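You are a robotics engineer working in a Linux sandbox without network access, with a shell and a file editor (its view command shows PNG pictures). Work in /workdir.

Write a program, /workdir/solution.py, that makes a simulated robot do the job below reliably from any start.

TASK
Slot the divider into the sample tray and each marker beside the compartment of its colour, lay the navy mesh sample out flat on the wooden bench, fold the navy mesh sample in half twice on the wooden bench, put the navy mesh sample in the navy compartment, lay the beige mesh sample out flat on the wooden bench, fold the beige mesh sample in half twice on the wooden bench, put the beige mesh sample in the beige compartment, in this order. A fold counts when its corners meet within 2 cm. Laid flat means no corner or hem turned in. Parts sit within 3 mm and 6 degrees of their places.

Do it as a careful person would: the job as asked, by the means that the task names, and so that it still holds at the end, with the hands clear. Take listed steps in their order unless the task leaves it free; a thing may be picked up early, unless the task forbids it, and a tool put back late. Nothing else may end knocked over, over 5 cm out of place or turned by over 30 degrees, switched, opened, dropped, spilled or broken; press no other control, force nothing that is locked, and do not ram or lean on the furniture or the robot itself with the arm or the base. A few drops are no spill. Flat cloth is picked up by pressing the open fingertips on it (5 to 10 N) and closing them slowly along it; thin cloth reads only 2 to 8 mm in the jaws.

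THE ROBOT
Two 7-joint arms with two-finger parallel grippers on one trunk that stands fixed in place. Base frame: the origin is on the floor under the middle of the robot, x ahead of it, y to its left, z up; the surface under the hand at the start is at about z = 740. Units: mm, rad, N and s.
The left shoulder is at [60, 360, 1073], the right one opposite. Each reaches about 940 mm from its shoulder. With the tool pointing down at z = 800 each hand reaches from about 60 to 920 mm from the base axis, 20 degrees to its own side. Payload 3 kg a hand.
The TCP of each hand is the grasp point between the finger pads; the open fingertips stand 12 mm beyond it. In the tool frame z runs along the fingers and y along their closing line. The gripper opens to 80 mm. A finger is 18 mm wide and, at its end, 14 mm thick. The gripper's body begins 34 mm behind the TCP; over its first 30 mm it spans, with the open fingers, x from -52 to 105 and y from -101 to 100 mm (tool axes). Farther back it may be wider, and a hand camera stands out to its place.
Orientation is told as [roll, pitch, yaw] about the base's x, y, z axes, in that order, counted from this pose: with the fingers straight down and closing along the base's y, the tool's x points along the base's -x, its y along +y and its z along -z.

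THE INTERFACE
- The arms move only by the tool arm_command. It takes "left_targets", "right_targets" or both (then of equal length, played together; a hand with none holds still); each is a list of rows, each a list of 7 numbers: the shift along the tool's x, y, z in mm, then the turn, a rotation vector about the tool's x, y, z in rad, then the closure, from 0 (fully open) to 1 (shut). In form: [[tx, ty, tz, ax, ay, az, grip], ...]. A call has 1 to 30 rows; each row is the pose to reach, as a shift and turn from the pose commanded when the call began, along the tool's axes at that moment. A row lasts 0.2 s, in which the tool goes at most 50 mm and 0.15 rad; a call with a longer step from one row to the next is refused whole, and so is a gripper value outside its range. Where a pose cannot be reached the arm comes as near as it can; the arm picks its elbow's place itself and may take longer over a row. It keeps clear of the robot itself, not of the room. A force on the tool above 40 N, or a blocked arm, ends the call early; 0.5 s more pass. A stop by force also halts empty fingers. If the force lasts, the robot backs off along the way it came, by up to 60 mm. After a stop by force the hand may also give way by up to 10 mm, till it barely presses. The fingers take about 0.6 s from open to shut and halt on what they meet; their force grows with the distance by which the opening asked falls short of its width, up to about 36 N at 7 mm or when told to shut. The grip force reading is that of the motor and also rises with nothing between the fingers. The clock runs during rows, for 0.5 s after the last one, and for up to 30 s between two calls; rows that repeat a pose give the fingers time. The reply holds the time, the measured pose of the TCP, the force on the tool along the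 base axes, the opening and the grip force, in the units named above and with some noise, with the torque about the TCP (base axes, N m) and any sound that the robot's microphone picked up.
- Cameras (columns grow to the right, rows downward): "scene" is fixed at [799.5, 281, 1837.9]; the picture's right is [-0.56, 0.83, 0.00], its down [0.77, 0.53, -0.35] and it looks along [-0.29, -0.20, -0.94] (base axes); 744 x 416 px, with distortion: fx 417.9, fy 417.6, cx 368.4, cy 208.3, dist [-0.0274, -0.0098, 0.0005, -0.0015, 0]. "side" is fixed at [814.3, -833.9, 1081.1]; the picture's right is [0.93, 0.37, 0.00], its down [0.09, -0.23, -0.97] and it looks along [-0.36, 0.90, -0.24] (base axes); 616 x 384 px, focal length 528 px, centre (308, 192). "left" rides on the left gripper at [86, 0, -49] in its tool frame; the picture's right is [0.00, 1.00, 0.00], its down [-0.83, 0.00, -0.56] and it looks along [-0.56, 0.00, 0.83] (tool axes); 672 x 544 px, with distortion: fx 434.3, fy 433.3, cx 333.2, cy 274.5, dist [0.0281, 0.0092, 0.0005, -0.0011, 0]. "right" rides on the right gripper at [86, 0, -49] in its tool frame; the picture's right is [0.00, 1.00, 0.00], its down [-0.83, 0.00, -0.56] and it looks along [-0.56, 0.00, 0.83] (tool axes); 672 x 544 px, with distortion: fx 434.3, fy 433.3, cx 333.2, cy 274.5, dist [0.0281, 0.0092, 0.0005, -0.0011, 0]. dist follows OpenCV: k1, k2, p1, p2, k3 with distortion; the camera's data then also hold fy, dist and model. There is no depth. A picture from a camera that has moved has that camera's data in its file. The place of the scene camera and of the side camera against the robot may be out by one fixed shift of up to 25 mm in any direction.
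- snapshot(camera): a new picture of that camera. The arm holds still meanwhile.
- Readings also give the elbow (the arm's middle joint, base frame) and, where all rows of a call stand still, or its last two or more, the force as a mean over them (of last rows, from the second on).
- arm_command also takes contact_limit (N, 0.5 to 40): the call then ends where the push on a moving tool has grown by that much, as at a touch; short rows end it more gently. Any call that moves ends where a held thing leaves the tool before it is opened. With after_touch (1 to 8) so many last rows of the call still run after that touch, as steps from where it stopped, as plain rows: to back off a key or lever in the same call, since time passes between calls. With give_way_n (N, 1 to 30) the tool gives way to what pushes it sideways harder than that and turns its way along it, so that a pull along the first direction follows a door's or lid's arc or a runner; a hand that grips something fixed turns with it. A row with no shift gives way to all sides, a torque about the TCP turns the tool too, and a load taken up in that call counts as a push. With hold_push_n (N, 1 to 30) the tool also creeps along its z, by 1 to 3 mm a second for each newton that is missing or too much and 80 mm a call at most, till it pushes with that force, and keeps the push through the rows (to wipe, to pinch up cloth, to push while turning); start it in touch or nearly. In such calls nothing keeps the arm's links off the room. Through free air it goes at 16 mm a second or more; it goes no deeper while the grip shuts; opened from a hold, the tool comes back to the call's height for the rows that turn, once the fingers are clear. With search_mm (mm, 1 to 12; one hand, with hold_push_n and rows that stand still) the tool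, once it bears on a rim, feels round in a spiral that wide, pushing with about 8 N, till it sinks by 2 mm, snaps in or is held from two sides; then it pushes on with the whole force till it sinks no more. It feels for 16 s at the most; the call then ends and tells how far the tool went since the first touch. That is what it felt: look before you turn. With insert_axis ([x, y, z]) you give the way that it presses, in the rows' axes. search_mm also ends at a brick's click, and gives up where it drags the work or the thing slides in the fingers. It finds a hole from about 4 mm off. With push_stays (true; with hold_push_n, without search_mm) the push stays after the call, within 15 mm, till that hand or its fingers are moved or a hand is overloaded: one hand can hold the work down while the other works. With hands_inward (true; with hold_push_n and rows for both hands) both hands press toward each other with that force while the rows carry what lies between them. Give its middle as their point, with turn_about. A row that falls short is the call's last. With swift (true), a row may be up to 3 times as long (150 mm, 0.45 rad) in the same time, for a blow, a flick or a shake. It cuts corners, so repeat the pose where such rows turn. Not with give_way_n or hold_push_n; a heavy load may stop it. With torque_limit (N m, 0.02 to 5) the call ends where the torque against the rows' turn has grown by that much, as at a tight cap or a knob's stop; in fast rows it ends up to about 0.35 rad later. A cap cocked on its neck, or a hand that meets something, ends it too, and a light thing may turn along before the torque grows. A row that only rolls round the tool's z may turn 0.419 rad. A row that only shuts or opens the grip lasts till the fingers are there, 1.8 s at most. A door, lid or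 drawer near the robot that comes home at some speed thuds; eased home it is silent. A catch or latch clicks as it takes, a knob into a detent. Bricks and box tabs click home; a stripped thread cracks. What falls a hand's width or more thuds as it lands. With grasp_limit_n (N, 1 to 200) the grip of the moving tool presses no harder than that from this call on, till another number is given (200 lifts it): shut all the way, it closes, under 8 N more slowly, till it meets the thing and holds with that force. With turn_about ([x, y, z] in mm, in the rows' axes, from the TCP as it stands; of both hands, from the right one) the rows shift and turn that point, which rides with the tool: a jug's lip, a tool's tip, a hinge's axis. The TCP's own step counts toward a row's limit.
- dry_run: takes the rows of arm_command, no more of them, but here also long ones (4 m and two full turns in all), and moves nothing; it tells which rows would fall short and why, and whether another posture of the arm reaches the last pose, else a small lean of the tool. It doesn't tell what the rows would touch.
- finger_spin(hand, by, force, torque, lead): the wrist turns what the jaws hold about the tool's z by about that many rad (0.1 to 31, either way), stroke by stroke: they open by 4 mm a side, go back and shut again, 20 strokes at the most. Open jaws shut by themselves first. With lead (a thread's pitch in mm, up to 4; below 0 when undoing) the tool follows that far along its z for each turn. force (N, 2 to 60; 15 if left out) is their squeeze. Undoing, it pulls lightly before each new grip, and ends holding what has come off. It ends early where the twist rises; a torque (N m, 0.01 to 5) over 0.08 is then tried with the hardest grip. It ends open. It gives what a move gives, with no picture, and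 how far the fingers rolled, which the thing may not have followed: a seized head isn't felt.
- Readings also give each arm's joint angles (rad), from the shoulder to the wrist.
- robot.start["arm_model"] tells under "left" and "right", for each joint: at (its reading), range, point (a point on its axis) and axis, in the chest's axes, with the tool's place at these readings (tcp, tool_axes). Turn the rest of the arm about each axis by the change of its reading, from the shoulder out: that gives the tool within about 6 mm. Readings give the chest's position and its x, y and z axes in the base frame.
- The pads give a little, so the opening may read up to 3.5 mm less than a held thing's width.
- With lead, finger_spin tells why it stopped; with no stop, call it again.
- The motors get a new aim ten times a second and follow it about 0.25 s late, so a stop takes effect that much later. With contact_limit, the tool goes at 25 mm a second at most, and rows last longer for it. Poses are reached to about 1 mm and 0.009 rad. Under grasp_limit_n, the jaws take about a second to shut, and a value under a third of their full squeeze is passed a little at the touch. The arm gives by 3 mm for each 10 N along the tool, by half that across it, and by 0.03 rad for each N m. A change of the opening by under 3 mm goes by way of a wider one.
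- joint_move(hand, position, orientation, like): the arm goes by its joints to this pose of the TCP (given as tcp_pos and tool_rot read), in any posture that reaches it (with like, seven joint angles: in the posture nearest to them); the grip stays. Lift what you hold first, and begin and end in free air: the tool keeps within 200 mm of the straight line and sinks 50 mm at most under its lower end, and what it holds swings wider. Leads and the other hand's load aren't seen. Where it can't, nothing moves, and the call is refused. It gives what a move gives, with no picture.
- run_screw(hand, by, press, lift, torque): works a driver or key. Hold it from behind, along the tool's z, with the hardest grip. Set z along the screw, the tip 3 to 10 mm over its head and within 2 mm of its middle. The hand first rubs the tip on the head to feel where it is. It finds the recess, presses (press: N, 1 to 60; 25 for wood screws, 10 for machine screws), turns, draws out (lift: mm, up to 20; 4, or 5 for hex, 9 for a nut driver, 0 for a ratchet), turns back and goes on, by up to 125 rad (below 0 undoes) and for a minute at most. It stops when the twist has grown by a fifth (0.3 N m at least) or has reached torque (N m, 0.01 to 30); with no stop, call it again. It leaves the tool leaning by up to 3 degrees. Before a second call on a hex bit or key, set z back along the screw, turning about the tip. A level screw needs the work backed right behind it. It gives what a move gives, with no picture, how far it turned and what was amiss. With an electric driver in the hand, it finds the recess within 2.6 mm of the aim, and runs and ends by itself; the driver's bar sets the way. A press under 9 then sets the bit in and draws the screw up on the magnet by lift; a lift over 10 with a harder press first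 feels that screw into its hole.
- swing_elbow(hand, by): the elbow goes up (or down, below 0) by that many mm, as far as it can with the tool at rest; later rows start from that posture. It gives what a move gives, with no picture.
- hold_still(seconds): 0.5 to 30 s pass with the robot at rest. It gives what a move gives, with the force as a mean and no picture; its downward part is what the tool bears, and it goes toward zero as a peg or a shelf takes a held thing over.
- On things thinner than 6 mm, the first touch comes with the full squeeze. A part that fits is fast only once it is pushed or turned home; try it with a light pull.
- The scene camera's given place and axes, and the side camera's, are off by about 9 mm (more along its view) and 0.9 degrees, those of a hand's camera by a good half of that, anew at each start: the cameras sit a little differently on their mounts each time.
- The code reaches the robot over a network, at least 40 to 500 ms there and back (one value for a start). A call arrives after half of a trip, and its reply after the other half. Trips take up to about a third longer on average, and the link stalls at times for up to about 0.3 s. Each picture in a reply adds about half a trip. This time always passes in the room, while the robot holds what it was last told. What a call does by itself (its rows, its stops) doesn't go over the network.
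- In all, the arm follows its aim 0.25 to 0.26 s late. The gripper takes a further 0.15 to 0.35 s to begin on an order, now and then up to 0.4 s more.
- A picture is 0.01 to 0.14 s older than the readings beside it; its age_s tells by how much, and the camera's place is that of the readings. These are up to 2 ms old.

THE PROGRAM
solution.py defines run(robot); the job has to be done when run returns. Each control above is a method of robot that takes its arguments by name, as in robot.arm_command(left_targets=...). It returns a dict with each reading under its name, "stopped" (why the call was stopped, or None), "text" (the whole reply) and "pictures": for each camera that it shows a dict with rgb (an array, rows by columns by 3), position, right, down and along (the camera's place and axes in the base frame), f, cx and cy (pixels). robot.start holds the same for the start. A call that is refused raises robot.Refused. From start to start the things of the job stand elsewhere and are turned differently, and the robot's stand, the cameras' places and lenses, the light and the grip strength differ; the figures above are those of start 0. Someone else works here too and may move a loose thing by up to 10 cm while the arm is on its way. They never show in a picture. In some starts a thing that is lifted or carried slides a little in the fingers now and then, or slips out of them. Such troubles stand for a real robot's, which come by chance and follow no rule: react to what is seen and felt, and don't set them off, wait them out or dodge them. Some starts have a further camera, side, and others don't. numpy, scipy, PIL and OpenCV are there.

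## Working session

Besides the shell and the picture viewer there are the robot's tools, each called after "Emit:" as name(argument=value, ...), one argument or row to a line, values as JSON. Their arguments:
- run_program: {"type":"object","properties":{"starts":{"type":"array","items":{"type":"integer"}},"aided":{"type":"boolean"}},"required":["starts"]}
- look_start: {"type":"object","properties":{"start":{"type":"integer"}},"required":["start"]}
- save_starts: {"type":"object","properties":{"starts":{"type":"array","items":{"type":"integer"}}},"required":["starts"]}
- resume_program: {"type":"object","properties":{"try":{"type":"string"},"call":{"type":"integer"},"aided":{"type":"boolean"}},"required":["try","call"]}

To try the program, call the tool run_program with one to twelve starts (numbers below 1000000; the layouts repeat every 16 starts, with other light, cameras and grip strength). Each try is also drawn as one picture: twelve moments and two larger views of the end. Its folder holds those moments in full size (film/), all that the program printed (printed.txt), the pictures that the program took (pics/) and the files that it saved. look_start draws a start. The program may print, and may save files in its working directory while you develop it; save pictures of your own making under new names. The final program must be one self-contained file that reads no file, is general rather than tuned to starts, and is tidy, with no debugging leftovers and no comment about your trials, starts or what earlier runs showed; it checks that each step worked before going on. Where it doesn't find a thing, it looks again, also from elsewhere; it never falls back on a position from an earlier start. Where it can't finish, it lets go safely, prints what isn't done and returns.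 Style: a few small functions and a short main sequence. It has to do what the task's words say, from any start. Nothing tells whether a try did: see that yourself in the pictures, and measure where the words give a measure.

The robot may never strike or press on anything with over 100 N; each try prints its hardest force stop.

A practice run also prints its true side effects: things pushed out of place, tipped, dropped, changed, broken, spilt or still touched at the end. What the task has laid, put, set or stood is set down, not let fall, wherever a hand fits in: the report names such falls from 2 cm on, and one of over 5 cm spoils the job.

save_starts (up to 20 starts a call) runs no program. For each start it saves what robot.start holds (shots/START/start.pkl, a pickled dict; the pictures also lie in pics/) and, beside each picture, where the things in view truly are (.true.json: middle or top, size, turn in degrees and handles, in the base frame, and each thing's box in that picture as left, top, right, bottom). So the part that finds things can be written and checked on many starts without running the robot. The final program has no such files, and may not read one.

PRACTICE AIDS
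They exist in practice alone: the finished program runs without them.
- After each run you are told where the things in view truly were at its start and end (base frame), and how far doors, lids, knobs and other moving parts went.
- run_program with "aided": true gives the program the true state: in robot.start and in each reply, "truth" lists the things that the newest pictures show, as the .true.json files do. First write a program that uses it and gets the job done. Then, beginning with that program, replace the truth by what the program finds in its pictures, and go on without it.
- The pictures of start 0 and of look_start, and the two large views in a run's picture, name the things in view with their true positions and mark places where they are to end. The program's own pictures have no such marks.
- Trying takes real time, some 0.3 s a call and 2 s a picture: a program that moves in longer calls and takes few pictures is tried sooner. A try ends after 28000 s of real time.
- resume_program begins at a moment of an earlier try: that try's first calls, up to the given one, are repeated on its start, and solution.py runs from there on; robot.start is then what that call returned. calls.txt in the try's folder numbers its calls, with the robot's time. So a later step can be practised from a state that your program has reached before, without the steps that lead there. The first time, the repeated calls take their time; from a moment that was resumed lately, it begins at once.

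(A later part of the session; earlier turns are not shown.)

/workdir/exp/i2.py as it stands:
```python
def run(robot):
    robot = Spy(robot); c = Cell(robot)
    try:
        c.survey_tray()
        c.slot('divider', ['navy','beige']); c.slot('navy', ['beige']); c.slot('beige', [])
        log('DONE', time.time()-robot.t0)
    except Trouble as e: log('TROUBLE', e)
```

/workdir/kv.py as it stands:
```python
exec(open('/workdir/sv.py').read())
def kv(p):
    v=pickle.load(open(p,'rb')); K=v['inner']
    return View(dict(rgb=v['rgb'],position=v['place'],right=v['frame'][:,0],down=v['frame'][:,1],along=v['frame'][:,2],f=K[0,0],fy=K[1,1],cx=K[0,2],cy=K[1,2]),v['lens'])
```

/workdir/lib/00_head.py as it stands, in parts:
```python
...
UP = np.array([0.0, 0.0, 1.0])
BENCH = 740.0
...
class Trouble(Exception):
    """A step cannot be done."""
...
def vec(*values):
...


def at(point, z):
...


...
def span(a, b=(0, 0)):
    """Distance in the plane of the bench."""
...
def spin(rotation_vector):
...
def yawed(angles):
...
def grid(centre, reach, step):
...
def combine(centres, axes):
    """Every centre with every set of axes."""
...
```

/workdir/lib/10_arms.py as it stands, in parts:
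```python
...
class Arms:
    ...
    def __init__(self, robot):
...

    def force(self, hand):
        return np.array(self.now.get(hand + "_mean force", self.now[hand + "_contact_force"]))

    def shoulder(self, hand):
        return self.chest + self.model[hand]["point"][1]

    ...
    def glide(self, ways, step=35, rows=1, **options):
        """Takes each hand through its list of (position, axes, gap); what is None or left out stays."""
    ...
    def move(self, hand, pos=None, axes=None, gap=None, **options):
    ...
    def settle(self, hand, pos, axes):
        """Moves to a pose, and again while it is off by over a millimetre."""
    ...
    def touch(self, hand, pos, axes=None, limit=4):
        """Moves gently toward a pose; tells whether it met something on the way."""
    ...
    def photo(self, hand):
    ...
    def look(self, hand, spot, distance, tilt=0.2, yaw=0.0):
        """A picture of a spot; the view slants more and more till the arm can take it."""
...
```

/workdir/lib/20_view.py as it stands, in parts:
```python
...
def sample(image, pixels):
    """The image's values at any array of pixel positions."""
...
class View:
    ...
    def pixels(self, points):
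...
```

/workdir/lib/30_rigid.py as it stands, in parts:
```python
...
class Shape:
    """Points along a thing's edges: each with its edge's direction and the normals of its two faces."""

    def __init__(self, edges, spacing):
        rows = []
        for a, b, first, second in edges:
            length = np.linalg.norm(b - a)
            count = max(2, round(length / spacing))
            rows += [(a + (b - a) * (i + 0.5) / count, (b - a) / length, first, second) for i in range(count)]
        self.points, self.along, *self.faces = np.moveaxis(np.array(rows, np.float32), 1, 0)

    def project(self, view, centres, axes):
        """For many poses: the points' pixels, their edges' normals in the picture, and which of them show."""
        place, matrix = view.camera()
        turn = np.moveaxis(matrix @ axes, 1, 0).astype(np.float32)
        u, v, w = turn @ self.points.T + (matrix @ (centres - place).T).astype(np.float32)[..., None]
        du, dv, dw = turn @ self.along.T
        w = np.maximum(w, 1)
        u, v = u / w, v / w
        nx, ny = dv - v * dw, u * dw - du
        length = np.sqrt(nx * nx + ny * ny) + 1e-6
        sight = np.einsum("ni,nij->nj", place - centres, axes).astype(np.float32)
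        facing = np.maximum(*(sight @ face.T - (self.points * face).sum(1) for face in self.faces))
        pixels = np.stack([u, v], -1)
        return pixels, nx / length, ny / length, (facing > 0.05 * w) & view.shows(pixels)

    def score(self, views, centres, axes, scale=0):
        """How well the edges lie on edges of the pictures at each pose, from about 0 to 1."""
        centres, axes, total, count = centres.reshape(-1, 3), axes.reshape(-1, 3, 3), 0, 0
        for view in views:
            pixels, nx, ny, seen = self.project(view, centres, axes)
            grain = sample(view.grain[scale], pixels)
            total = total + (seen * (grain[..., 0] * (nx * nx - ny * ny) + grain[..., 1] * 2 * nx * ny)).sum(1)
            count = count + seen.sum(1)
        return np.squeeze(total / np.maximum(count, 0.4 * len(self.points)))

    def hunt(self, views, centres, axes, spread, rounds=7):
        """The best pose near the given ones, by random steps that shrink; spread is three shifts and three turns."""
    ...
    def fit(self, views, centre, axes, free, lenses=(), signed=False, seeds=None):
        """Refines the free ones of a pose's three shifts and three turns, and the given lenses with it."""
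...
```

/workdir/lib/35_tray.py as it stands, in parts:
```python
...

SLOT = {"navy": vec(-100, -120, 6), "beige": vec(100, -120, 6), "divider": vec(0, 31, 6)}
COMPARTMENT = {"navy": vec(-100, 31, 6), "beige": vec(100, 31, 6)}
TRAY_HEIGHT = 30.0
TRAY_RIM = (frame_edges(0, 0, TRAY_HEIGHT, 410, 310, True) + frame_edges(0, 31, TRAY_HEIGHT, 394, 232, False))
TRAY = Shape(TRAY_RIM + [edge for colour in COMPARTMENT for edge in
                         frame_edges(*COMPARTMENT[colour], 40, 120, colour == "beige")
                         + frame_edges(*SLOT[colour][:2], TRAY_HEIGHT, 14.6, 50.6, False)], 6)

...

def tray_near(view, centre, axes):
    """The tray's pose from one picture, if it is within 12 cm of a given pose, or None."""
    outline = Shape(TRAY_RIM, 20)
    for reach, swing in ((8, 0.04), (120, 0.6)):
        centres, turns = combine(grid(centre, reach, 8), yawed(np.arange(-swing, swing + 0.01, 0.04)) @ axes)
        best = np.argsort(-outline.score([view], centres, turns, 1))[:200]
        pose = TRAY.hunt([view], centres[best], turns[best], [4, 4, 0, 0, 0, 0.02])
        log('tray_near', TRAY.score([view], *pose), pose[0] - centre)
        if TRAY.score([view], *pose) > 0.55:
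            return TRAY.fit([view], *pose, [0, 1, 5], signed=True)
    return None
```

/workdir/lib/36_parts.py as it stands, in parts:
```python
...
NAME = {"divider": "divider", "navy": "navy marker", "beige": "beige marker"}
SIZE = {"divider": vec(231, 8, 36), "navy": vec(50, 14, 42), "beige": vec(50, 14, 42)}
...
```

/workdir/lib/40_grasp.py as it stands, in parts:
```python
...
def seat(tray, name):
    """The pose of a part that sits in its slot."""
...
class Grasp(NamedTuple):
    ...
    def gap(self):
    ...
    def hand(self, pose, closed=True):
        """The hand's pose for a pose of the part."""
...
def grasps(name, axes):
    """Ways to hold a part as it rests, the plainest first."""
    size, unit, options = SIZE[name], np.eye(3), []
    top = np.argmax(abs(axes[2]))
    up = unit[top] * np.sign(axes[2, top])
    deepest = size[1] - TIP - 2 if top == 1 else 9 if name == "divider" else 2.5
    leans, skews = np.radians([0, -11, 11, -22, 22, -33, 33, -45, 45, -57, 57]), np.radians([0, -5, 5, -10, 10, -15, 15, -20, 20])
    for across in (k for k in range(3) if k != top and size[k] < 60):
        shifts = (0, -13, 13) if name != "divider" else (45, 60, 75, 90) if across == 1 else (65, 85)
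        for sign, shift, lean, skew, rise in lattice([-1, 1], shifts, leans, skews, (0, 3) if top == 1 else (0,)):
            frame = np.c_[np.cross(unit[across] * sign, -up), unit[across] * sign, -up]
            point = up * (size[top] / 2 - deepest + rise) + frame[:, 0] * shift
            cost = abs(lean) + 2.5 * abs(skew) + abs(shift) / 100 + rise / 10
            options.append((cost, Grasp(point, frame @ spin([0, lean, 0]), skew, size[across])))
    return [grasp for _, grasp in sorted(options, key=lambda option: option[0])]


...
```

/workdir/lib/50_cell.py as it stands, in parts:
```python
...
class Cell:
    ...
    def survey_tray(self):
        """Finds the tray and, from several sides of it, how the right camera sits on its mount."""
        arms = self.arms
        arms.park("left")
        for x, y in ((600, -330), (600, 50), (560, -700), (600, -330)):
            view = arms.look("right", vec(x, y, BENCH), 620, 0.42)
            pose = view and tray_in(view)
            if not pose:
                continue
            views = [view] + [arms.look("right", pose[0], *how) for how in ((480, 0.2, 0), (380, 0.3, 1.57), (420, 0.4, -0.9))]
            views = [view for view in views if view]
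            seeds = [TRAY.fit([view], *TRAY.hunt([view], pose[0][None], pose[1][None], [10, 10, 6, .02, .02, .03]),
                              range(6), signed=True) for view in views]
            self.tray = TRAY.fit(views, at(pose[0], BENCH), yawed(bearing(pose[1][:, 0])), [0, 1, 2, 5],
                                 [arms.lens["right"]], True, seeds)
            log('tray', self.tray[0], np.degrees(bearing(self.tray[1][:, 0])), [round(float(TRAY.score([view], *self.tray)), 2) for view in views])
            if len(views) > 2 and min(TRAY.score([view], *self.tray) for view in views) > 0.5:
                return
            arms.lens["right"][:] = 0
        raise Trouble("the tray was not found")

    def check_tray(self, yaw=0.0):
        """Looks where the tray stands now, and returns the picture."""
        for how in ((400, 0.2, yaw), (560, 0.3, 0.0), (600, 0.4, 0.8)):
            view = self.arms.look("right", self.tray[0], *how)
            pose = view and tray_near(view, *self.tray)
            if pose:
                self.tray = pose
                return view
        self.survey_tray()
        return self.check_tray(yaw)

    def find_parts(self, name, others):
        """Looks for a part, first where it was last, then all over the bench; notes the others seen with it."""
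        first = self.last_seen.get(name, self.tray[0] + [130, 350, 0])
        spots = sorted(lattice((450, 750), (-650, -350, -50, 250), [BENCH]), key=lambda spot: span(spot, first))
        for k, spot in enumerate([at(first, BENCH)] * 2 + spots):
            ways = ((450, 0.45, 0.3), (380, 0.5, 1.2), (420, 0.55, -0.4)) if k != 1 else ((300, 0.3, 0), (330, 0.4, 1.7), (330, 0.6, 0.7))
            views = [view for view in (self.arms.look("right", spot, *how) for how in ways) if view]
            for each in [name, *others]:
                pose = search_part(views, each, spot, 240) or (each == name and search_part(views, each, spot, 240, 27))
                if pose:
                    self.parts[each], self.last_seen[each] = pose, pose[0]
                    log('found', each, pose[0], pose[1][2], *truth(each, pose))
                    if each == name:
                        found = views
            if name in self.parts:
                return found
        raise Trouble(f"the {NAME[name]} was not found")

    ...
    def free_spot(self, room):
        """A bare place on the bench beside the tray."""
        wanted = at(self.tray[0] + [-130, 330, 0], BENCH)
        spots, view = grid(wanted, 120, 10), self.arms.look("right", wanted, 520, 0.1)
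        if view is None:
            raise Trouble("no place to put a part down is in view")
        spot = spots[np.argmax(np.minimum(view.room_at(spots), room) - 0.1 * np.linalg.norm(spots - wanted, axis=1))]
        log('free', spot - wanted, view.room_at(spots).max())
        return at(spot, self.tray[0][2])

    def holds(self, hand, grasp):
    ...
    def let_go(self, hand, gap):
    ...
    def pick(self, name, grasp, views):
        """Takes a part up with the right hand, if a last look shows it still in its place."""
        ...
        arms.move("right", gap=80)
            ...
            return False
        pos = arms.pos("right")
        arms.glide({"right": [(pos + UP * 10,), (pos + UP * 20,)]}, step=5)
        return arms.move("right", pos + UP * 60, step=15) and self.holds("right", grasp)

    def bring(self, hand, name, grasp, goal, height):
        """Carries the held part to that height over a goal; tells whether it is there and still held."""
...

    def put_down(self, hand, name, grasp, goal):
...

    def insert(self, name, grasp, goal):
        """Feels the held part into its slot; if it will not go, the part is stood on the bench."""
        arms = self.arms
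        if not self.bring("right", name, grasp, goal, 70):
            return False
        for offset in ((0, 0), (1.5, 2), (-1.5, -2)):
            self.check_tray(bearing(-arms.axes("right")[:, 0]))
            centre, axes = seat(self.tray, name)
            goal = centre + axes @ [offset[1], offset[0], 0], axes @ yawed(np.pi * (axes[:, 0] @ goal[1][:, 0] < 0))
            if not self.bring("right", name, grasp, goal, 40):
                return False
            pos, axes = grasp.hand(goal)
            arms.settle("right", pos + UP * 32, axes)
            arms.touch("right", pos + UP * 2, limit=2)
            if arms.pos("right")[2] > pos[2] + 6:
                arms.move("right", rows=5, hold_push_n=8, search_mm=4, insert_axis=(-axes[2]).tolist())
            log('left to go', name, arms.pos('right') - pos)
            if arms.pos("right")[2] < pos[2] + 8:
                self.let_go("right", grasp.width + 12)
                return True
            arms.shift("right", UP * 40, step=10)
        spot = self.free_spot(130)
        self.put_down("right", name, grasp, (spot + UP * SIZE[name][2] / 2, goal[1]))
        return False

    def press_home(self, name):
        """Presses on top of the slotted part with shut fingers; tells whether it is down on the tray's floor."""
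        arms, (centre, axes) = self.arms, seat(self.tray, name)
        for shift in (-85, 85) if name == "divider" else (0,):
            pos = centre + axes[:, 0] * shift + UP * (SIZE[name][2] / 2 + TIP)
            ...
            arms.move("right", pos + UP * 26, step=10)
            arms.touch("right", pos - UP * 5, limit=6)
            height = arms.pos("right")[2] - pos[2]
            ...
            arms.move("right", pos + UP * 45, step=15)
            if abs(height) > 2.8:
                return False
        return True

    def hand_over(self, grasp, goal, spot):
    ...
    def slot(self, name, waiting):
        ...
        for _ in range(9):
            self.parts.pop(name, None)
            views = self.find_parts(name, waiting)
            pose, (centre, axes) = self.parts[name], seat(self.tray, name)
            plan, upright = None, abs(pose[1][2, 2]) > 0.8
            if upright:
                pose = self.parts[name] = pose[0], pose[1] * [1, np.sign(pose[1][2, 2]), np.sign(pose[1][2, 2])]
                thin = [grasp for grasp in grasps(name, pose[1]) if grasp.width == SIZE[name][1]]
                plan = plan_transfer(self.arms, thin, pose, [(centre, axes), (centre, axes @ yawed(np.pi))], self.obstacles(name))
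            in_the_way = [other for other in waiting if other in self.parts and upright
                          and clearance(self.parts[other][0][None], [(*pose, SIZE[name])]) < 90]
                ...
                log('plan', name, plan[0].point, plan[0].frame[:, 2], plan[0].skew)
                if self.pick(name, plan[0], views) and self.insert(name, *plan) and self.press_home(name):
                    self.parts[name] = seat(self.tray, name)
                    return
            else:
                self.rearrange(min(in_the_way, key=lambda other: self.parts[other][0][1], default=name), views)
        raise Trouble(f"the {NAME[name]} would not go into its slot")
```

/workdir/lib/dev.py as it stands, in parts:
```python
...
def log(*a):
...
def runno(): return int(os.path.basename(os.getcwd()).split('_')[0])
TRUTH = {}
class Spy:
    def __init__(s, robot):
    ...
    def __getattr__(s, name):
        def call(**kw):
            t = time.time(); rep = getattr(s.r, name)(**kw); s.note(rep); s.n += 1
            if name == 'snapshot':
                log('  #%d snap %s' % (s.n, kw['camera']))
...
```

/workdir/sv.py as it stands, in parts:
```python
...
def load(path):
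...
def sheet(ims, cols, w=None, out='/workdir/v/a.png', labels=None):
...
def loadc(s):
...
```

Emit:
run_program(
  starts=[0,3,6,9,12,15],
  aided=true,
)

```text
start 0: the program ran to its end; ended at 408 s after 203 calls; force stops 0; side effects: sample tray tipped; sample tray is still touched; picture: runs/027_start0/film.png
truly, at the start (base frame, mm): tray divider middle [813.0, 50.0, 767.0], turned -90.0 degrees; navy marker middle [784.0, -104.0, 752.0], turned -119.0 degrees; beige marker middle [712.0, 119.0, 766.0], turned -161.0 degrees; navy mesh sample middle [456.0, 407.0, 756.0]; wooden bench top [723.0, -160.0, 740.0], turned -90.0 degrees; navy compartment top [503.0, -269.0, 746.0], turned -90.0 degrees; beige mesh sample middle [768.0, 385.0, 757.0]; beige compartment top [703.0, -269.0, 746.0], turned -90.0 degrees; sample tray middle [603.0, -300.0, 755.0], turned -90.0 degrees; divider rest middle [783.0, 50.0, 749.0], turned -90.0 degrees
truly, at the end (base frame, mm): tray divider middle [443.0, -473.0, 1098.0], turned -129.0 degrees; navy marker middle [779.0, -102.0, 747.0], turned -112.0 degrees; beige marker middle [711.0, 118.0, 761.0], turned -152.0 degrees; navy mesh sample middle [456.0, 407.0, 756.0]; wooden bench top [723.0, -160.0, 740.0], turned -90.0 degrees; beige mesh sample middle [768.0, 385.0, 757.0]; beige compartment top [430.0, -384.0, 1146.0], turned 51.0 degrees; sample tray middle [446.0, -456.0, 1071.0], turned 51.0 degrees

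start 3: the program ran to its end; ended at 199 s after 118 calls; force stops 0; side effects: tray divider is still touched; picture: runs/027_start3/film.png
truly, at the start (base frame, mm): tray divider middle [763.0, -150.0, 767.0], turned -90.0 degrees; navy marker middle [633.0, -270.0, 761.0], turned 85.0 degrees; beige marker middle [690.0, -14.0, 767.0], turned -85.0 degrees; navy mesh sample middle [406.0, 206.0, 756.0]; wooden bench top [673.0, -360.0, 740.0], turned -90.0 degrees; navy compartment top [453.0, -469.0, 746.0], turned -90.0 degrees; beige mesh sample middle [732.0, 214.0, 756.0]; beige compartment top [653.0, -469.0, 746.0], turned -90.0 degrees; sample tray middle [553.0, -500.0, 755.0], turned -90.0 degrees; divider rest middle [733.0, -150.0, 749.0], turned -90.0 degrees
truly, at the end (base frame, mm): tray divider middle [473.0, -330.0, 1226.0], turned 0.0 degrees; navy marker middle [633.0, -270.0, 761.0], turned 85.0 degrees; beige marker middle [686.0, 26.0, 765.0], turned 99.0 degrees; navy mesh sample middle [406.0, 206.0, 756.0]; wooden bench top [673.0, -360.0, 740.0], turned -90.0 degrees; navy compartment top [272.0, -453.0, 746.0], turned -95.0 degrees; beige mesh sample middle [732.0, 214.0, 756.0]; beige compartment top [471.0, -471.0, 746.0], turned -95.0 degrees

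start 6: the program ran to its end; ended at 305 s after 178 calls; force stops 0; side effects: marker beige on the floor; sample tray is still touched; tray divider is still touched; picture: runs/027_start6/film.png
truly, at the start (base frame, mm): tray divider middle [763.0, -200.0, 767.0], turned -90.0 degrees; navy marker middle [624.0, -290.0, 761.0], turned 51.0 degrees; beige marker middle [718.0, -128.0, 770.0], turned 152.0 degrees; navy mesh sample middle [406.0, 157.0, 756.0]; wooden bench top [673.0, -410.0, 740.0], turned -90.0 degrees; navy compartment top [453.0, -519.0, 746.0], turned -90.0 degrees; beige mesh sample middle [755.0, 159.0, 756.0]; beige compartment top [653.0, -519.0, 746.0], turned -90.0 degrees; sample tray middle [553.0, -550.0, 755.0], turned -90.0 degrees; divider rest middle [733.0, -200.0, 749.0], turned -90.0 degrees
truly, at the end (base frame, mm): tray divider middle [489.0, -330.0, 1241.0], turned 180.0 degrees; navy marker middle [624.0, -290.0, 761.0], turned 51.0 degrees; beige marker middle [322.0, -265.0, 21.0], turned 110.0 degrees; navy mesh sample middle [406.0, 157.0, 756.0]; wooden bench top [673.0, -410.0, 740.0], turned -90.0 degrees; navy compartment top [154.0, -660.0, 746.0], turned -37.0 degrees; beige mesh sample middle [755.0, 159.0, 756.0]; beige compartment top [273.0, -499.0, 746.0], turned -37.0 degrees

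start 9: the program ran to its end; ended at 890 s after 424 calls; force stops 0; side effects: none; picture: runs/027_start9/film.png
truly, at the start (base frame, mm): tray divider middle [820.0, -66.0, 767.0], turned -92.0 degrees; navy marker middle [777.0, -88.0, 770.0], turned -153.0 degrees; beige marker middle [731.0, -18.0, 768.0], turned -178.0 degrees; navy mesh sample middle [456.0, 307.0, 756.0]; wooden bench top [723.0, -260.0, 740.0], turned -90.0 degrees; navy compartment top [503.0, -369.0, 746.0], turned -90.0 degrees; beige mesh sample middle [757.0, 314.0, 756.0]; beige compartment top [703.0, -369.0, 746.0], turned -90.0 degrees; sample tray middle [603.0, -400.0, 755.0], turned -90.0 degrees; divider rest middle [790.0, -65.0, 749.0], turned -92.0 degrees
truly, at the end (base frame, mm): tray divider middle [602.0, -382.0, 764.0], turned -90.0 degrees; navy marker middle [438.0, -85.0, 761.0], turned -90.0 degrees; beige marker middle [730.0, -18.0, 767.0], turned -178.0 degrees; navy mesh sample middle [456.0, 307.0, 756.0]; wooden bench top [723.0, -260.0, 740.0], turned -90.0 degrees; navy compartment top [501.0, -382.0, 746.0], turned -90.0 degrees; beige mesh sample middle [757.0, 314.0, 756.0]; beige compartment top [701.0, -381.0, 746.0], turned -90.0 degrees; divider rest middle [790.0, -65.0, 749.0], turned -92.0 degrees; sample tray middle [602.0, -413.0, 755.0], turned -90.0 degrees

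start 12: the program ran to its end; ended at 1453 s after 639 calls; force stops 0; side effects: none; picture: runs/027_start12/film.png
truly, at the start (base frame, mm): tray divider middle [865.0, -23.0, 767.0], turned -94.0 degrees; navy marker middle [814.0, -89.0, 770.0], turned 162.0 degrees; beige marker middle [769.0, 72.0, 765.0], turned 142.0 degrees; navy mesh sample middle [506.0, 357.0, 756.0]; wooden bench top [773.0, -210.0, 740.0], turned -90.0 degrees; navy compartment top [553.0, -319.0, 746.0], turned -90.0 degrees; beige mesh sample middle [851.0, 387.0, 756.0]; beige compartment top [753.0, -319.0, 746.0], turned -90.0 degrees; sample tray middle [653.0, -350.0, 755.0], turned -90.0 degrees; divider rest middle [835.0, -21.0, 749.0], turned -94.0 degrees
truly, at the end (base frame, mm): tray divider middle [656.0, -315.0, 764.0], turned -93.0 degrees; navy marker middle [484.0, -55.0, 761.0], turned 88.0 degrees; beige marker middle [774.0, 72.0, 761.0], turned 143.0 degrees; navy mesh sample middle [506.0, 357.0, 756.0]; wooden bench top [773.0, -210.0, 740.0], turned -90.0 degrees; navy compartment top [555.0, -310.0, 746.0], turned -93.0 degrees; beige mesh sample middle [851.0, 387.0, 756.0]; beige compartment top [755.0, -319.0, 746.0], turned -93.0 degrees; divider rest middle [841.0, -20.0, 749.0], turned -96.0 degrees; sample tray middle [654.0, -346.0, 755.0], turned -93.0 degrees

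start 15: the program ran to its end; ended at 1092 s after 472 calls; force stops 0; side effects: none; picture: runs/027_start15/film.png
truly, at the start (base frame, mm): tray divider middle [821.0, -83.0, 767.0], turned -101.0 degrees; navy marker middle [765.0, -91.0, 770.0], turned 102.0 degrees; beige marker middle [747.0, 95.0, 761.0], turned -148.0 degrees; navy mesh sample middle [456.0, 307.0, 756.0]; wooden bench top [723.0, -260.0, 740.0], turned -90.0 degrees; navy compartment top [503.0, -369.0, 746.0], turned -90.0 degrees; beige mesh sample middle [791.0, 328.0, 756.0]; beige compartment top [703.0, -369.0, 746.0], turned -90.0 degrees; sample tray middle [603.0, -400.0, 755.0], turned -90.0 degrees; divider rest middle [792.0, -77.0, 749.0], turned -101.0 degrees
truly, at the end (base frame, mm): tray divider middle [604.0, -367.0, 764.0], turned -89.0 degrees; navy marker middle [507.0, -520.0, 777.0], turned 91.0 degrees; beige marker middle [747.0, 95.0, 761.0], turned -148.0 degrees; navy mesh sample middle [456.0, 307.0, 756.0]; wooden bench top [723.0, -260.0, 740.0], turned -90.0 degrees; navy compartment top [503.0, -368.0, 746.0], turned -89.0 degrees; beige mesh sample middle [791.0, 328.0, 756.0]; beige compartment top [703.0, -364.0, 746.0], turned -89.0 degrees; sample tray middle [604.0, -397.0, 755.0], turned -89.0 degrees
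```

```bash
cd /workdir; for s in 0 3 6 9 12 15; do echo "== $s"; grep -B2 "left to go" runs/027_start$s/log.txt | grep -v "^--" | sed 's/stopped in row/stop/; s/(right hand): the push on the tool grew by/push/; s/the right tool went since the//' | cut -c1-170 | head -6; grep "pressed\|TROUBLE" runs/027_start$s/log.txt | head -4; done
```

```text
== 0
  #41 arm_c 3s t=80 stop 5 (right hand): the force on the tool changed r [602.3, -224.4, 788.5] f[-0.3, 0.7, -0.1] w7.9
  #42 arm_c 16s t=90 stop 5 (right hand): it sank and bears again, or i r [603.3, -220.4, 766.5] f[-0.6, 0.1, 0.9] w7.9  first touch: [0.9, 3.1, -6.8]
left to go divider [0.82, 3.97, -3.24]
  #98 arm_c 2s t=191 stop 4 (right hand): the force on the tool changed r [603.2, -220.0, 790.8] f[-0.4, -0.7, 0.7] w7.3
  #99 arm_c 20s t=203 stop 5 (right hand): it sank and bears again, or i r [604.6, -221.2, 770.2] f[-0.7, 1.0, 0.7] w7.3  first touch: [1.0, -0.8, -18.3]
left to go divider [0.91, -0.4, 0.46]
pressed divider 3.464 794.2 736.736
pressed divider 3.464 794.2 736.736
pressed divider 3.464 794.2 736.736
TROUBLE the tray was not found
== 3
  #45 arm_c 4s t=79 stop 6 (right hand): the force on the tool changed r [553.0, -514.0, 780.7] f[-0.3, 0.3, -0.9] w7.6
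  #46 arm_c 17s t=87  r [549.6, -505.4, 779.9] f[-10.0, 0.2, 10.5] w7.6  first touch: [-3.5, 8.5, -0.1]
left to go divider [-4.38, 8.5, 5.66]
pressed divider 8.06 803.3 741.24
TROUBLE the tray was not found
== 6
  #48 arm_c 3s t=78 stop 6 (right hand): the force on the tool changed r [553.2, -565.1, 786.4] f[0.4, -0.2, -0.4] w7.6
  #49 arm_c 25s t=92  r [549.2, -556.5, 779.3] f[-4.6, -3.7, 9.8] w7.6  first touch: [-3.9, 8.9, -0.1]
left to go divider [-3.53, 7.65, 6.82]
pressed divider 9.816 803.3 739.484
TROUBLE the tray was not found
== 9
  #43 arm_c 2s t=73 stop 4 (right hand): the force on the tool changed r [604.2, -429.0, 791.7] f[0.8, -0.2, -0.1] w7.7
  #44 arm_c 49s t=77 stop 5 (right hand): it sank and bears again, or i r [603.6, -429.5, 770.3] f[0.3, 1.4, -1.3] w7.7  first touch: [-0.1, -0.2, -18.6]
left to go divider [-0.74, -0.41, -1.67]
  #88 arm_c 2s t=161 stop 4 (right hand): the force on the tool changed r [503.5, -521.0, 807.9] f[-0.9, -0.2, -0.3] w13.6
  #89 arm_c 39s t=180  r [503.6, -519.8, 792.9] f[-5.4, 4.5, 9.3] w13.6  first touch: [-0.3, 1.3, -2.2]
left to go navy [-0.77, 0.57, 8.43]
pressed divider 1.132 794.1 738.968
pressed divider 1.132 794.1 738.968
pressed navy 11.332 810.3 738.968
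TROUBLE the navy marker would not go into its slot
== 12
  #70 arm_c 3s t=126 stop 4 (right hand): the force on the tool changed r [653.1, -377.1, 792.5] f[0.9, -0.1, -1.3] w7.8
  #71 arm_c 34s t=145  r [652.3, -377.5, 771.8] f[3.0, 3.0, 6.6] w7.8  first touch: [-1.2, -0.7, -0.6]
left to go divider [-0.54, 0.23, -0.82]
  #114 arm_c 2s t=226 stop 4 (right hand): the force on the tool changed r [551.8, -468.1, 807.3] f[0.8, -0.3, 0.3] w13.7
  #115 arm_c 28s t=244  r [552.1, -468.6, 793.6] f[1.6, -1.0, 7.7] w13.7  first touch: [0.3, -0.1, -1.0]
left to go navy [0.64, -0.76, 8.48]
pressed divider 0.485 794.1 739.615
pressed divider 0.585 794.2 739.615
TROUBLE the navy marker would not go into its slot
== 15
  #41 arm_c 2s t=79 stop 4 (right hand): the force on the tool changed r [602.9, -427.3, 794.0] f[-0.2, -0.3, -1.6] w7.5
  #42 arm_c 51s t=88 stop 5 (right hand): it sank and bears again, or i r [604.8, -431.7, 771.4] f[-0.7, 0.0, 1.8] w7.5  first touch: [1.6, -3.3, -5.9]
left to go divider [0.93, -4.24, -1.21]
  #83 arm_c 3s t=169 stop 4 (right hand): the force on the tool changed r [506.7, -522.3, 807.7] f[-1.0, -0.4, -0.6] w13.5
  #84 arm_c 6s t=172 stop 5 (right hand): it sank and bears again, or i r [506.0, -522.9, 794.3] f[-0.3, -0.2, 1.9] w13.5  first touch: [-0.5, -0.5, -12.9]
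left to go navy [-0.31, 0.05, 9.19]
pressed divider 0.686 794.3 739.614
pressed divider 0.586 794.2 739.614
pressed navy 10.686 810.3 739.614
pressed navy 10.686 810.3 739.614
```

```bash
cd /workdir && sed -n '/^plan divider/,$p' runs/027_start3/log.txt | sed 's/stopped in row/stop/; s/(right hand): the force on the tool changed/F/; s/the right tool went since the//' | cut -c1-130 | sed -n '1,2p;14,50p'; python3 - <<'E'
import pickle,glob
for s in (3,6,0):
  for f in sorted(glob.glob(f'/workdir/runs/027_start{s}/truth*'))[7:12]:
    T=pickle.load(open(f,'rb')); t=T['tray divider']; print(s,f[-7:-4],t['centre'],t['yaw'],t['tilt'],t['foot_top_z'],T['sample tray']['centre'],T['sample tray']['yaw'])
E
```

```text
plan divider [-45.0, 0.0, 9.0] [0.0, 0.0, -1.0] 0.0
  #23 arm_c 4s t=39  r [564.5, -100.2, 1056.7] f[-0.6, -0.4, 0.0] w80.3
  #34 arm_c 2s t=58  r [553.6, -514.9, 919.4] f[-0.5, -0.3, -1.2] w7.6
  #35 joint 2s t=59  r [554.6, -509.6, 1063.0] f[-0.5, 0.1, -1.7] w7.6
  #36 hold_ 1s t=60 
  #37 snap right
tray_near 0.16 [-24.3, -9.67, 0.0]
tray_near 0.28 [-116.3, 35.32, 0.0]
  #38 joint 4s t=64  r [465.7, -500.3, 1213.7] f[0.1, -0.1, -1.1] w7.6
  #39 hold_ 2s t=65 
  #40 snap right
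tray_near 0.66 [0.09, 0.18, 0.0]
  #41 arm_c 4s t=68  r [554.2, -513.8, 1212.6] f[0.3, 0.7, -1.1] w7.6
  #42 arm_c 51s t=74  r [549.7, -515.2, 814.3] f[-0.9, -0.8, -0.3] w7.6
  #43 arm_c 5s t=75  r [555.0, -514.1, 806.9] f[-0.5, 0.2, 0.8] w7.6
  #44 arm_c 2s t=77  r [554.1, -513.7, 805.6] f[-0.1, 0.0, 0.6] w7.6
  #45 arm_c 4s t=79 stop 6 F r [553.0, -514.0, 780.7] f[-0.3, 0.3, -0.9] w7.6
  #46 arm_c 17s t=87  r [549.6, -505.4, 779.9] f[-10.0, 0.2, 10.5] w7.6  first touch: [-3.5, 8.5, -0.1]
left to go divider [-4.38, 8.5, 5.66]
  #47 arm_c 4s t=89  r [549.5, -505.4, 780.1] f[0.3, -0.5, -0.3] w19.6
  #48 arm_c 2s t=91  r [550.2, -506.2, 851.1] f[-0.5, -0.1, 0.5] w19.6
  #49 arm_c 1s t=92  r [550.4, -506.2, 850.8] f[-0.4, 0.2, 0.9] w1.1
  #50 arm_c 4s t=95  r [554.7, -553.5, 840.8] f[0.5, 0.3, 0.1] w1.1
  #51 arm_c 1s t=96  r [554.6, -553.8, 821.3] f[-0.7, 1.2, 0.2] w1.1
  #52 arm_c 2s t=98 stop 6 F r [555.1, -554.6, 803.3] f[-0.4, -0.8, 0.4] w0.9
pressed divider 8.06 803.3 741.24
  #53 arm_c 2s t=99  r [551.9, -554.2, 839.2] f[-0.4, -1.1, 0.7] w1.1
  #54 arm_c 1s t=100  r [552.0, -553.4, 920.8] f[0.0, -0.3, 0.2] w1.1
  #55 joint 2s t=102  r [443.9, -503.3, 1094.9] f[0.6, -0.8, 0.1] w1.1
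  #56 hold_ 1s t=103 
  #57 snap right
  #58 joint 2s t=106  r [515.6, -558.6, 1027.6] f[-0.5, -0.4, 0.1] w1.1
  #59 hold_ 1s t=107 
  #60 snap right
  #61 joint 3s t=110  r [430.4, -419.5, 1056.2] f[-0.1, -0.5, 0.1] w1.1
  #62 hold_ 2s t=111 
  #63 snap right
divider [0.76, 0.75, 0.69, 0.55]
found divider [750.11, -461.27, 752.77] [0.01, -0.38, 0.93] err [201.11, -0.27, -20.23] 0
3 026 [763.0, -150.0, 767.0] -90.0 0 [749.0, 785.0] [553.0, -500.0, 755.0] -90.0
3 037 [554.0, -468.0, 1045.0] -90.0 16 [996.0, 1093.0] [553.0, -500.0, 755.0] -90.0
3 040 [508.0, -500.0, 1200.0] -180.0 10 [1162.0, 1238.0] [553.0, -500.0, 755.0] -90.0
3 057 [549.0, -461.0, 773.0] -90.0 0 [755.0, 791.0] [549.0, -492.0, 755.0] -90.0
3 060 [549.0, -461.0, 773.0] -90.0 0 [755.0, 791.0] [549.0, -492.0, 755.0] -90.0
6 026 [763.0, -200.0, 767.0] -90.0 0 [749.0, 785.0] [553.0, -550.0, 755.0] -90.0
6 037 [553.0, -516.0, 1044.0] -90.0 15 [997.0, 1091.0] [553.0, -550.0, 755.0] -90.0
6 040 [508.0, -550.0, 1198.0] -180.0 9 [1161.0, 1235.0] [553.0, -550.0, 755.0] -90.0
6 043 [479.0, -626.0, 1229.0] -134.0 4 [1203.0, 1254.0] [553.0, -550.0, 755.0] -90.0
6 060 [549.0, -511.0, 773.0] -90.0 0 [755.0, 791.0] [549.0, -542.0, 755.0] -90.0
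0 026 [813.0, 50.0, 767.0] -90.0 0 [749.0, 785.0] [603.0, -300.0, 755.0] -90.0
0 037 [602.0, -327.0, 1030.0] 90.0 36 [948.0, 1112.0] [603.0, -300.0, 755.0] -90.0
0 053 [603.0, -265.0, 764.0] 90.0 0 [746.0, 782.0] [603.0, -296.0, 755.0] -90.0
0 056 [603.0, -265.0, 764.0] 90.0 0 [746.0, 782.0] [603.0, -296.0, 755.0] -90.0
0 059 [603.0, -265.0, 764.0] 90.0 0 [746.0, 782.0] [603.0, -296.0, 755.0] -90.0
```

```bash
cd /workdir && ls runs/027_start3/pics | head -30 | tr '\n' ' '; python3 - <<'E'
exec(open('/workdir/kv.py').read())
ims=[]
d=loadc(18)
for k,off in (('t2',[0,147,15]),('t3',[0,-85,15]),('t2',[-100,-120,25]),('t3',[100,-120,25])):
    v=d[k]; u=v.pixels(d['tray'][0]+off); ims.append(cv2.getRectSubPix(v.rgb,(80,80),tuple(map(float,u))))
ims.append(kv('/workdir/runs/025_start0/divider_over.pkl').rgb[0:240,220:460])
ims.append(kv('/workdir/runs/025_start6/beige_over.pkl').rgb[220:460,220:460])
F=sorted(glob.glob('runs/027_start3/pics/*right.png'))
for f in F[11:13]: ims.append(cv2.imread(f)[:,64:608,::-1])
sheet(ims,4,450)
E
```

```text
000_left.json 000_left.png 000_right.json 000_right.png 000_scene.json 000_scene.png 000_side.json 000_side.png 005_right.json 005_right.png 008_right.json 008_right.png 012_right.json 012_right.png 016_right.json 016_right.png 020_right.json 020_right.png 023_right.json 023_right.png 027_right.json 027_right.png 033_right.json 033_right.png 046_right.json 046_right.png 050_right.json 050_right.png 072_right.json 072_right.png 
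```

View /workdir/v/a.png

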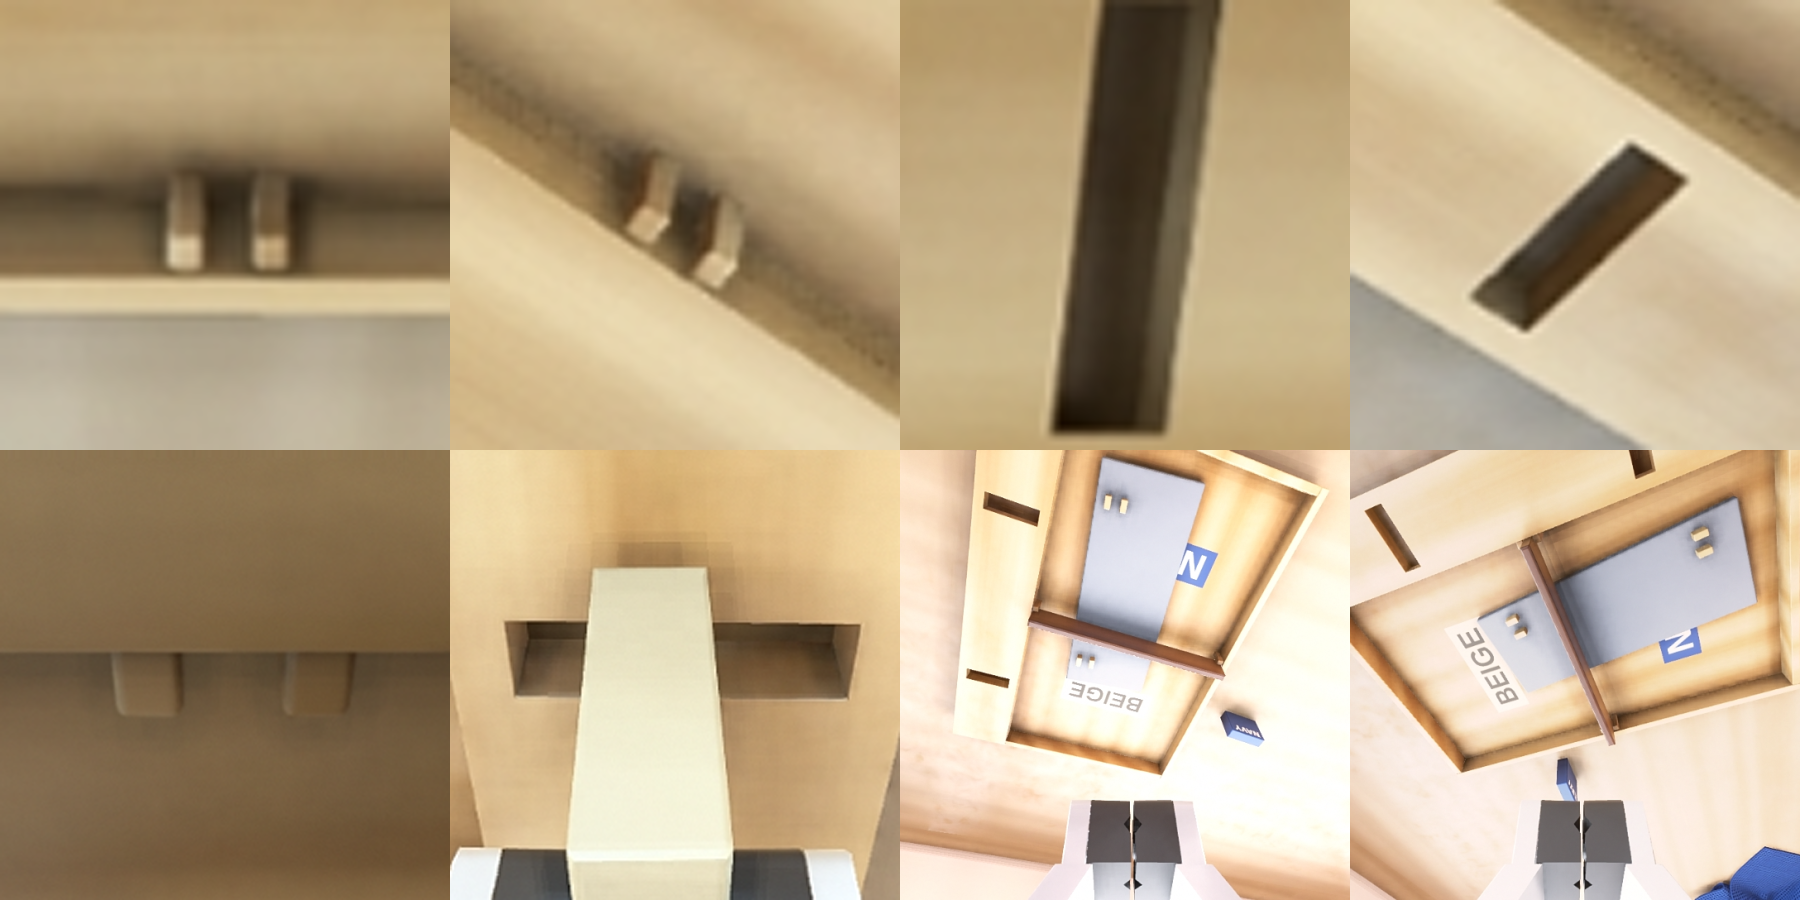

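```bash
cd /workdir
python3 - <<'E'
s=open('/workdir/lib/35_tray.py').read()
s=s.replace('"navy": vec(-100, -120, 6), "beige": vec(100, -120, 6)','"navy": vec(-100, -120, 16), "beige": vec(100, -120, 16)')
s=s.replace("14.6, 50.6, False)], 6)","14.6, 50.6, False)], 6, least=0.08)")
a=s.index('def tray_near')
s=s[:a]+'''def tray_near(view, centre, axes, reach):
    """The tray's pose from one picture, if it is within reach of a given pose, or None."""
    centres, turns = combine(grid(centre, reach, min(8, reach / 2)), yawed(np.arange(-reach, reach + 1, 8) / 200) @ axes)
    best = np.argsort(-Shape(TRAY_RIM, 20).score([view], centres, turns, 1))[:300]
    pose = TRAY.hunt([view], centres[best], turns[best], [3, 3, 0, 0, 0, 0.015])
    log('tray_near', TRAY.score([view], *pose), pose[0] - centre)
    return TRAY.fit([view], *pose, [0, 1, 5], signed=True) if TRAY.score([view], *pose) > 0.5 else None
'''
open('/workdir/lib/35_tray.py','w').write(s)
s=open('/workdir/lib/30_rigid.py').read()
s=s.replace("def __init__(self, edges, spacing):\n        rows = []","def __init__(self, edges, spacing, least=0.4):\n        rows = []")
s=s.replace("1, 0)\n\n    def project","1, 0)\n        self.least = least * len(rows)\n\n    def project")
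s=s.replace("np.maximum(count, 0.4 * len(self.points))","np.maximum(count, self.least)")
open('/workdir/lib/30_rigid.py','w').write(s)
s=open('/workdir/lib/40_grasp.py').read()
s=s.replace('else 9 if name == "divider" else 2.5','else 9')
s=s.replace("(0, 3) if top == 1 else (0,))","(0, 4))")
open('/workdir/lib/40_grasp.py','w').write(s)
s=open('/workdir/lib/50_cell.py').read()
s=s.replace("[0, 1, 2, 5],","[0, 1, 5],")
a=s.index('    def check_tray'); b=s.index('    def find_parts')
s=s[:a]+'''    def check_tray(self):
        """Looks where the tray stands now, and returns the picture."""
        for how in ((450, 0.2, 0.0), (560, 0.3, 1.2), (600, 0.4, -0.6)):
            view = self.arms.look("right", self.tray[0], *how)
            pose = view and (tray_near(view, *self.tray, 8) or tray_near(view, *self.tray, 120))
            if pose:
                self.tray = pose
                return view
        raise Trouble("the tray was lost from sight")

'''+s[b:]
s=s.replace("return at(spot, self.tray[0][2])","return spot")
a=s.index('        pos = arms.pos("right")\n        arms.glide({"right": [(pos + UP * 10'); b=s.index('    def bring(')
s=s[:a]+'''        pos, lean = arms.pos("right"), np.zeros(3)
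        if grasp.width == SIZE["divider"][1]:
            # Leaning toward the broad side of its rest keeps the divider from jamming there and lifting it.
            sides = [at(pose[0] + pose[1][:, 1] * 40 * side, BENCH + 9) for side in (1, -1)]
            blues = sum(sample(seen.blue, seen.pixels(np.array(sides))) for seen in views)
            lean = pose[1][:, 1] * np.sign(blues[0] - blues[1]) * 0.11
        before = arms.weight("right"); log('lean', lean)
        axes, pos = spin(np.cross(UP, lean)) @ axes, pos + lean * 27
        if arms.glide({"right": [(pos + UP * 10, axes), (pos + UP * 25,)]}, step=4, contact_limit=6):
            arms.move("right", pos + UP * 60, step=15)
            log('weight', before, arms.weight("right"))
            return self.holds("right", grasp)
        arms.touch("right", pos)
        self.let_go("right", grasp.gap())
        return False

'''+s[b:]
a=s.index('    def insert('); b=s.index('    def press_home')
s=s[:a]+'''    def insert(self, name, grasp, goal):
        """Feels the held part into its slot; if it will not go, the part is stood on the bench."""
        arms = self.arms
        for offset in ((0, 0), (3, 1), (-3, -1)):
            if not self.bring("right", name, grasp, goal, 75):
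                return False
            pose = tray_near(arms.photo("right"), *self.tray, 8)
            self.tray = pose or self.tray
            if not pose:
                self.check_tray()
            centre, axes = seat(self.tray, name)
            goal = centre + axes[:, :2] @ offset, axes @ yawed(np.pi * (axes[:, 0] @ goal[1][:, 0] < 0))
            if not self.bring("right", name, grasp, goal, 40):
                return False
            pos, axes = grasp.hand(goal)
            arms.settle("right", pos + UP * (TRAY_HEIGHT - SLOT[name][2] + 6), axes)
            arms.touch("right", pos, limit=2.5)
            for search in ({}, {"search_mm": 4}, {"search_mm": 4}):
                if arms.pos("right")[2] > pos[2] + 4 and self.holds("right", grasp):
                    arms.move("right", rows=10, hold_push_n=8, insert_axis=(-axes[2]).tolist(), **search)
                    log('left to go', name, search, arms.pos('right') - pos)
            if arms.pos("right")[2] < pos[2] + 7 or arms.touch("right", pos + UP * 40, limit=12):
                self.let_go("right", grasp.width + 12)
                return True
        spot = self.free_spot(130)
        self.put_down("right", name, grasp, (spot + UP * SIZE[name][2] / 2, goal[1]))
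        return False

'''+s[b:]
s=s.replace('''            if abs(height) > 2.8:
                return False
        return True
''','''            heights.append(height)
        return max(np.abs(heights)) < 2
''').replace('''        for shift in (-85, 85) if name == "divider" else (0,):''','''        heights = []
        for shift in (85, -85) if name == "divider" else (0,):''').replace("pos - UP * 5, limit=6)","pos - UP * 5, limit=10)")
s=s.replace('''            plan, upright = None, abs(pose[1][2, 2]) > 0.8
''','''            plan, upright = None, abs(pose[1][2, 2]) > 0.8
            if upright and span(pose[0], centre) < 6 and pose[0][2] < centre[2] + 10:
                if self.press_home(name):
                    break
                continue
''').replace('''                if self.pick(name, plan[0], views) and self.insert(name, *plan) and self.press_home(name):
                    self.parts[name] = seat(self.tray, name)
                    return
''','''                if self.pick(name, plan[0], views) and self.insert(name, *plan) and self.press_home(name):
                    break
''').replace('''        raise Trouble(f"the {NAME[name]} would not go into its slot")''','''        else:
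            raise Trouble(f"the {NAME[name]} would not go into its slot")
        self.parts[name] = seat(self.tray, name)''')
s=s.replace('''            self.parts.pop(name, None)
            views =''','''            self.parts.pop(name, None)
            views =''')
open('/workdir/lib/50_cell.py','w').write(s)
s=open('/workdir/lib/10_arms.py').read()
a=s.index('    def force('); b=s.index('    def shoulder(')
s=s[:a]+'''    def weight(self, hand):
        self.now = self.robot.hold_still(seconds=1.0)
        return -self.now.get(hand + "_mean force", self.now[hand + "_contact_force"])[2]

'''+s[b:]
open('/workdir/lib/10_arms.py','w').write(s)
s=open('/workdir/lib/dev.py').read()
s=s.replace("        def call(**kw):\n","        def call(**kw):\n            if time.time()-s.t0 > LIMIT: raise SystemExit('dev time limit')\n").replace("TRUTH = {}\n","TRUTH = {}; LIMIT = 900\n")
open('/workdir/lib/dev.py','w').write(s)
E
cat > sm.sh <<'E'
#!/bin/bash
# sm.sh run [pattern]: short logs of a run
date; for d in /workdir/runs/$1_*; do echo "== $(basename $d)"; grep -v "^  #" $d/log.txt | grep -E "${2:-.}" | sed 's/\.0\b//g' | cut -c1-${3:-130}; done
E
chmod +x sm.sh; ./mk.sh exp/i2.py
```

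```text
(no output)
```

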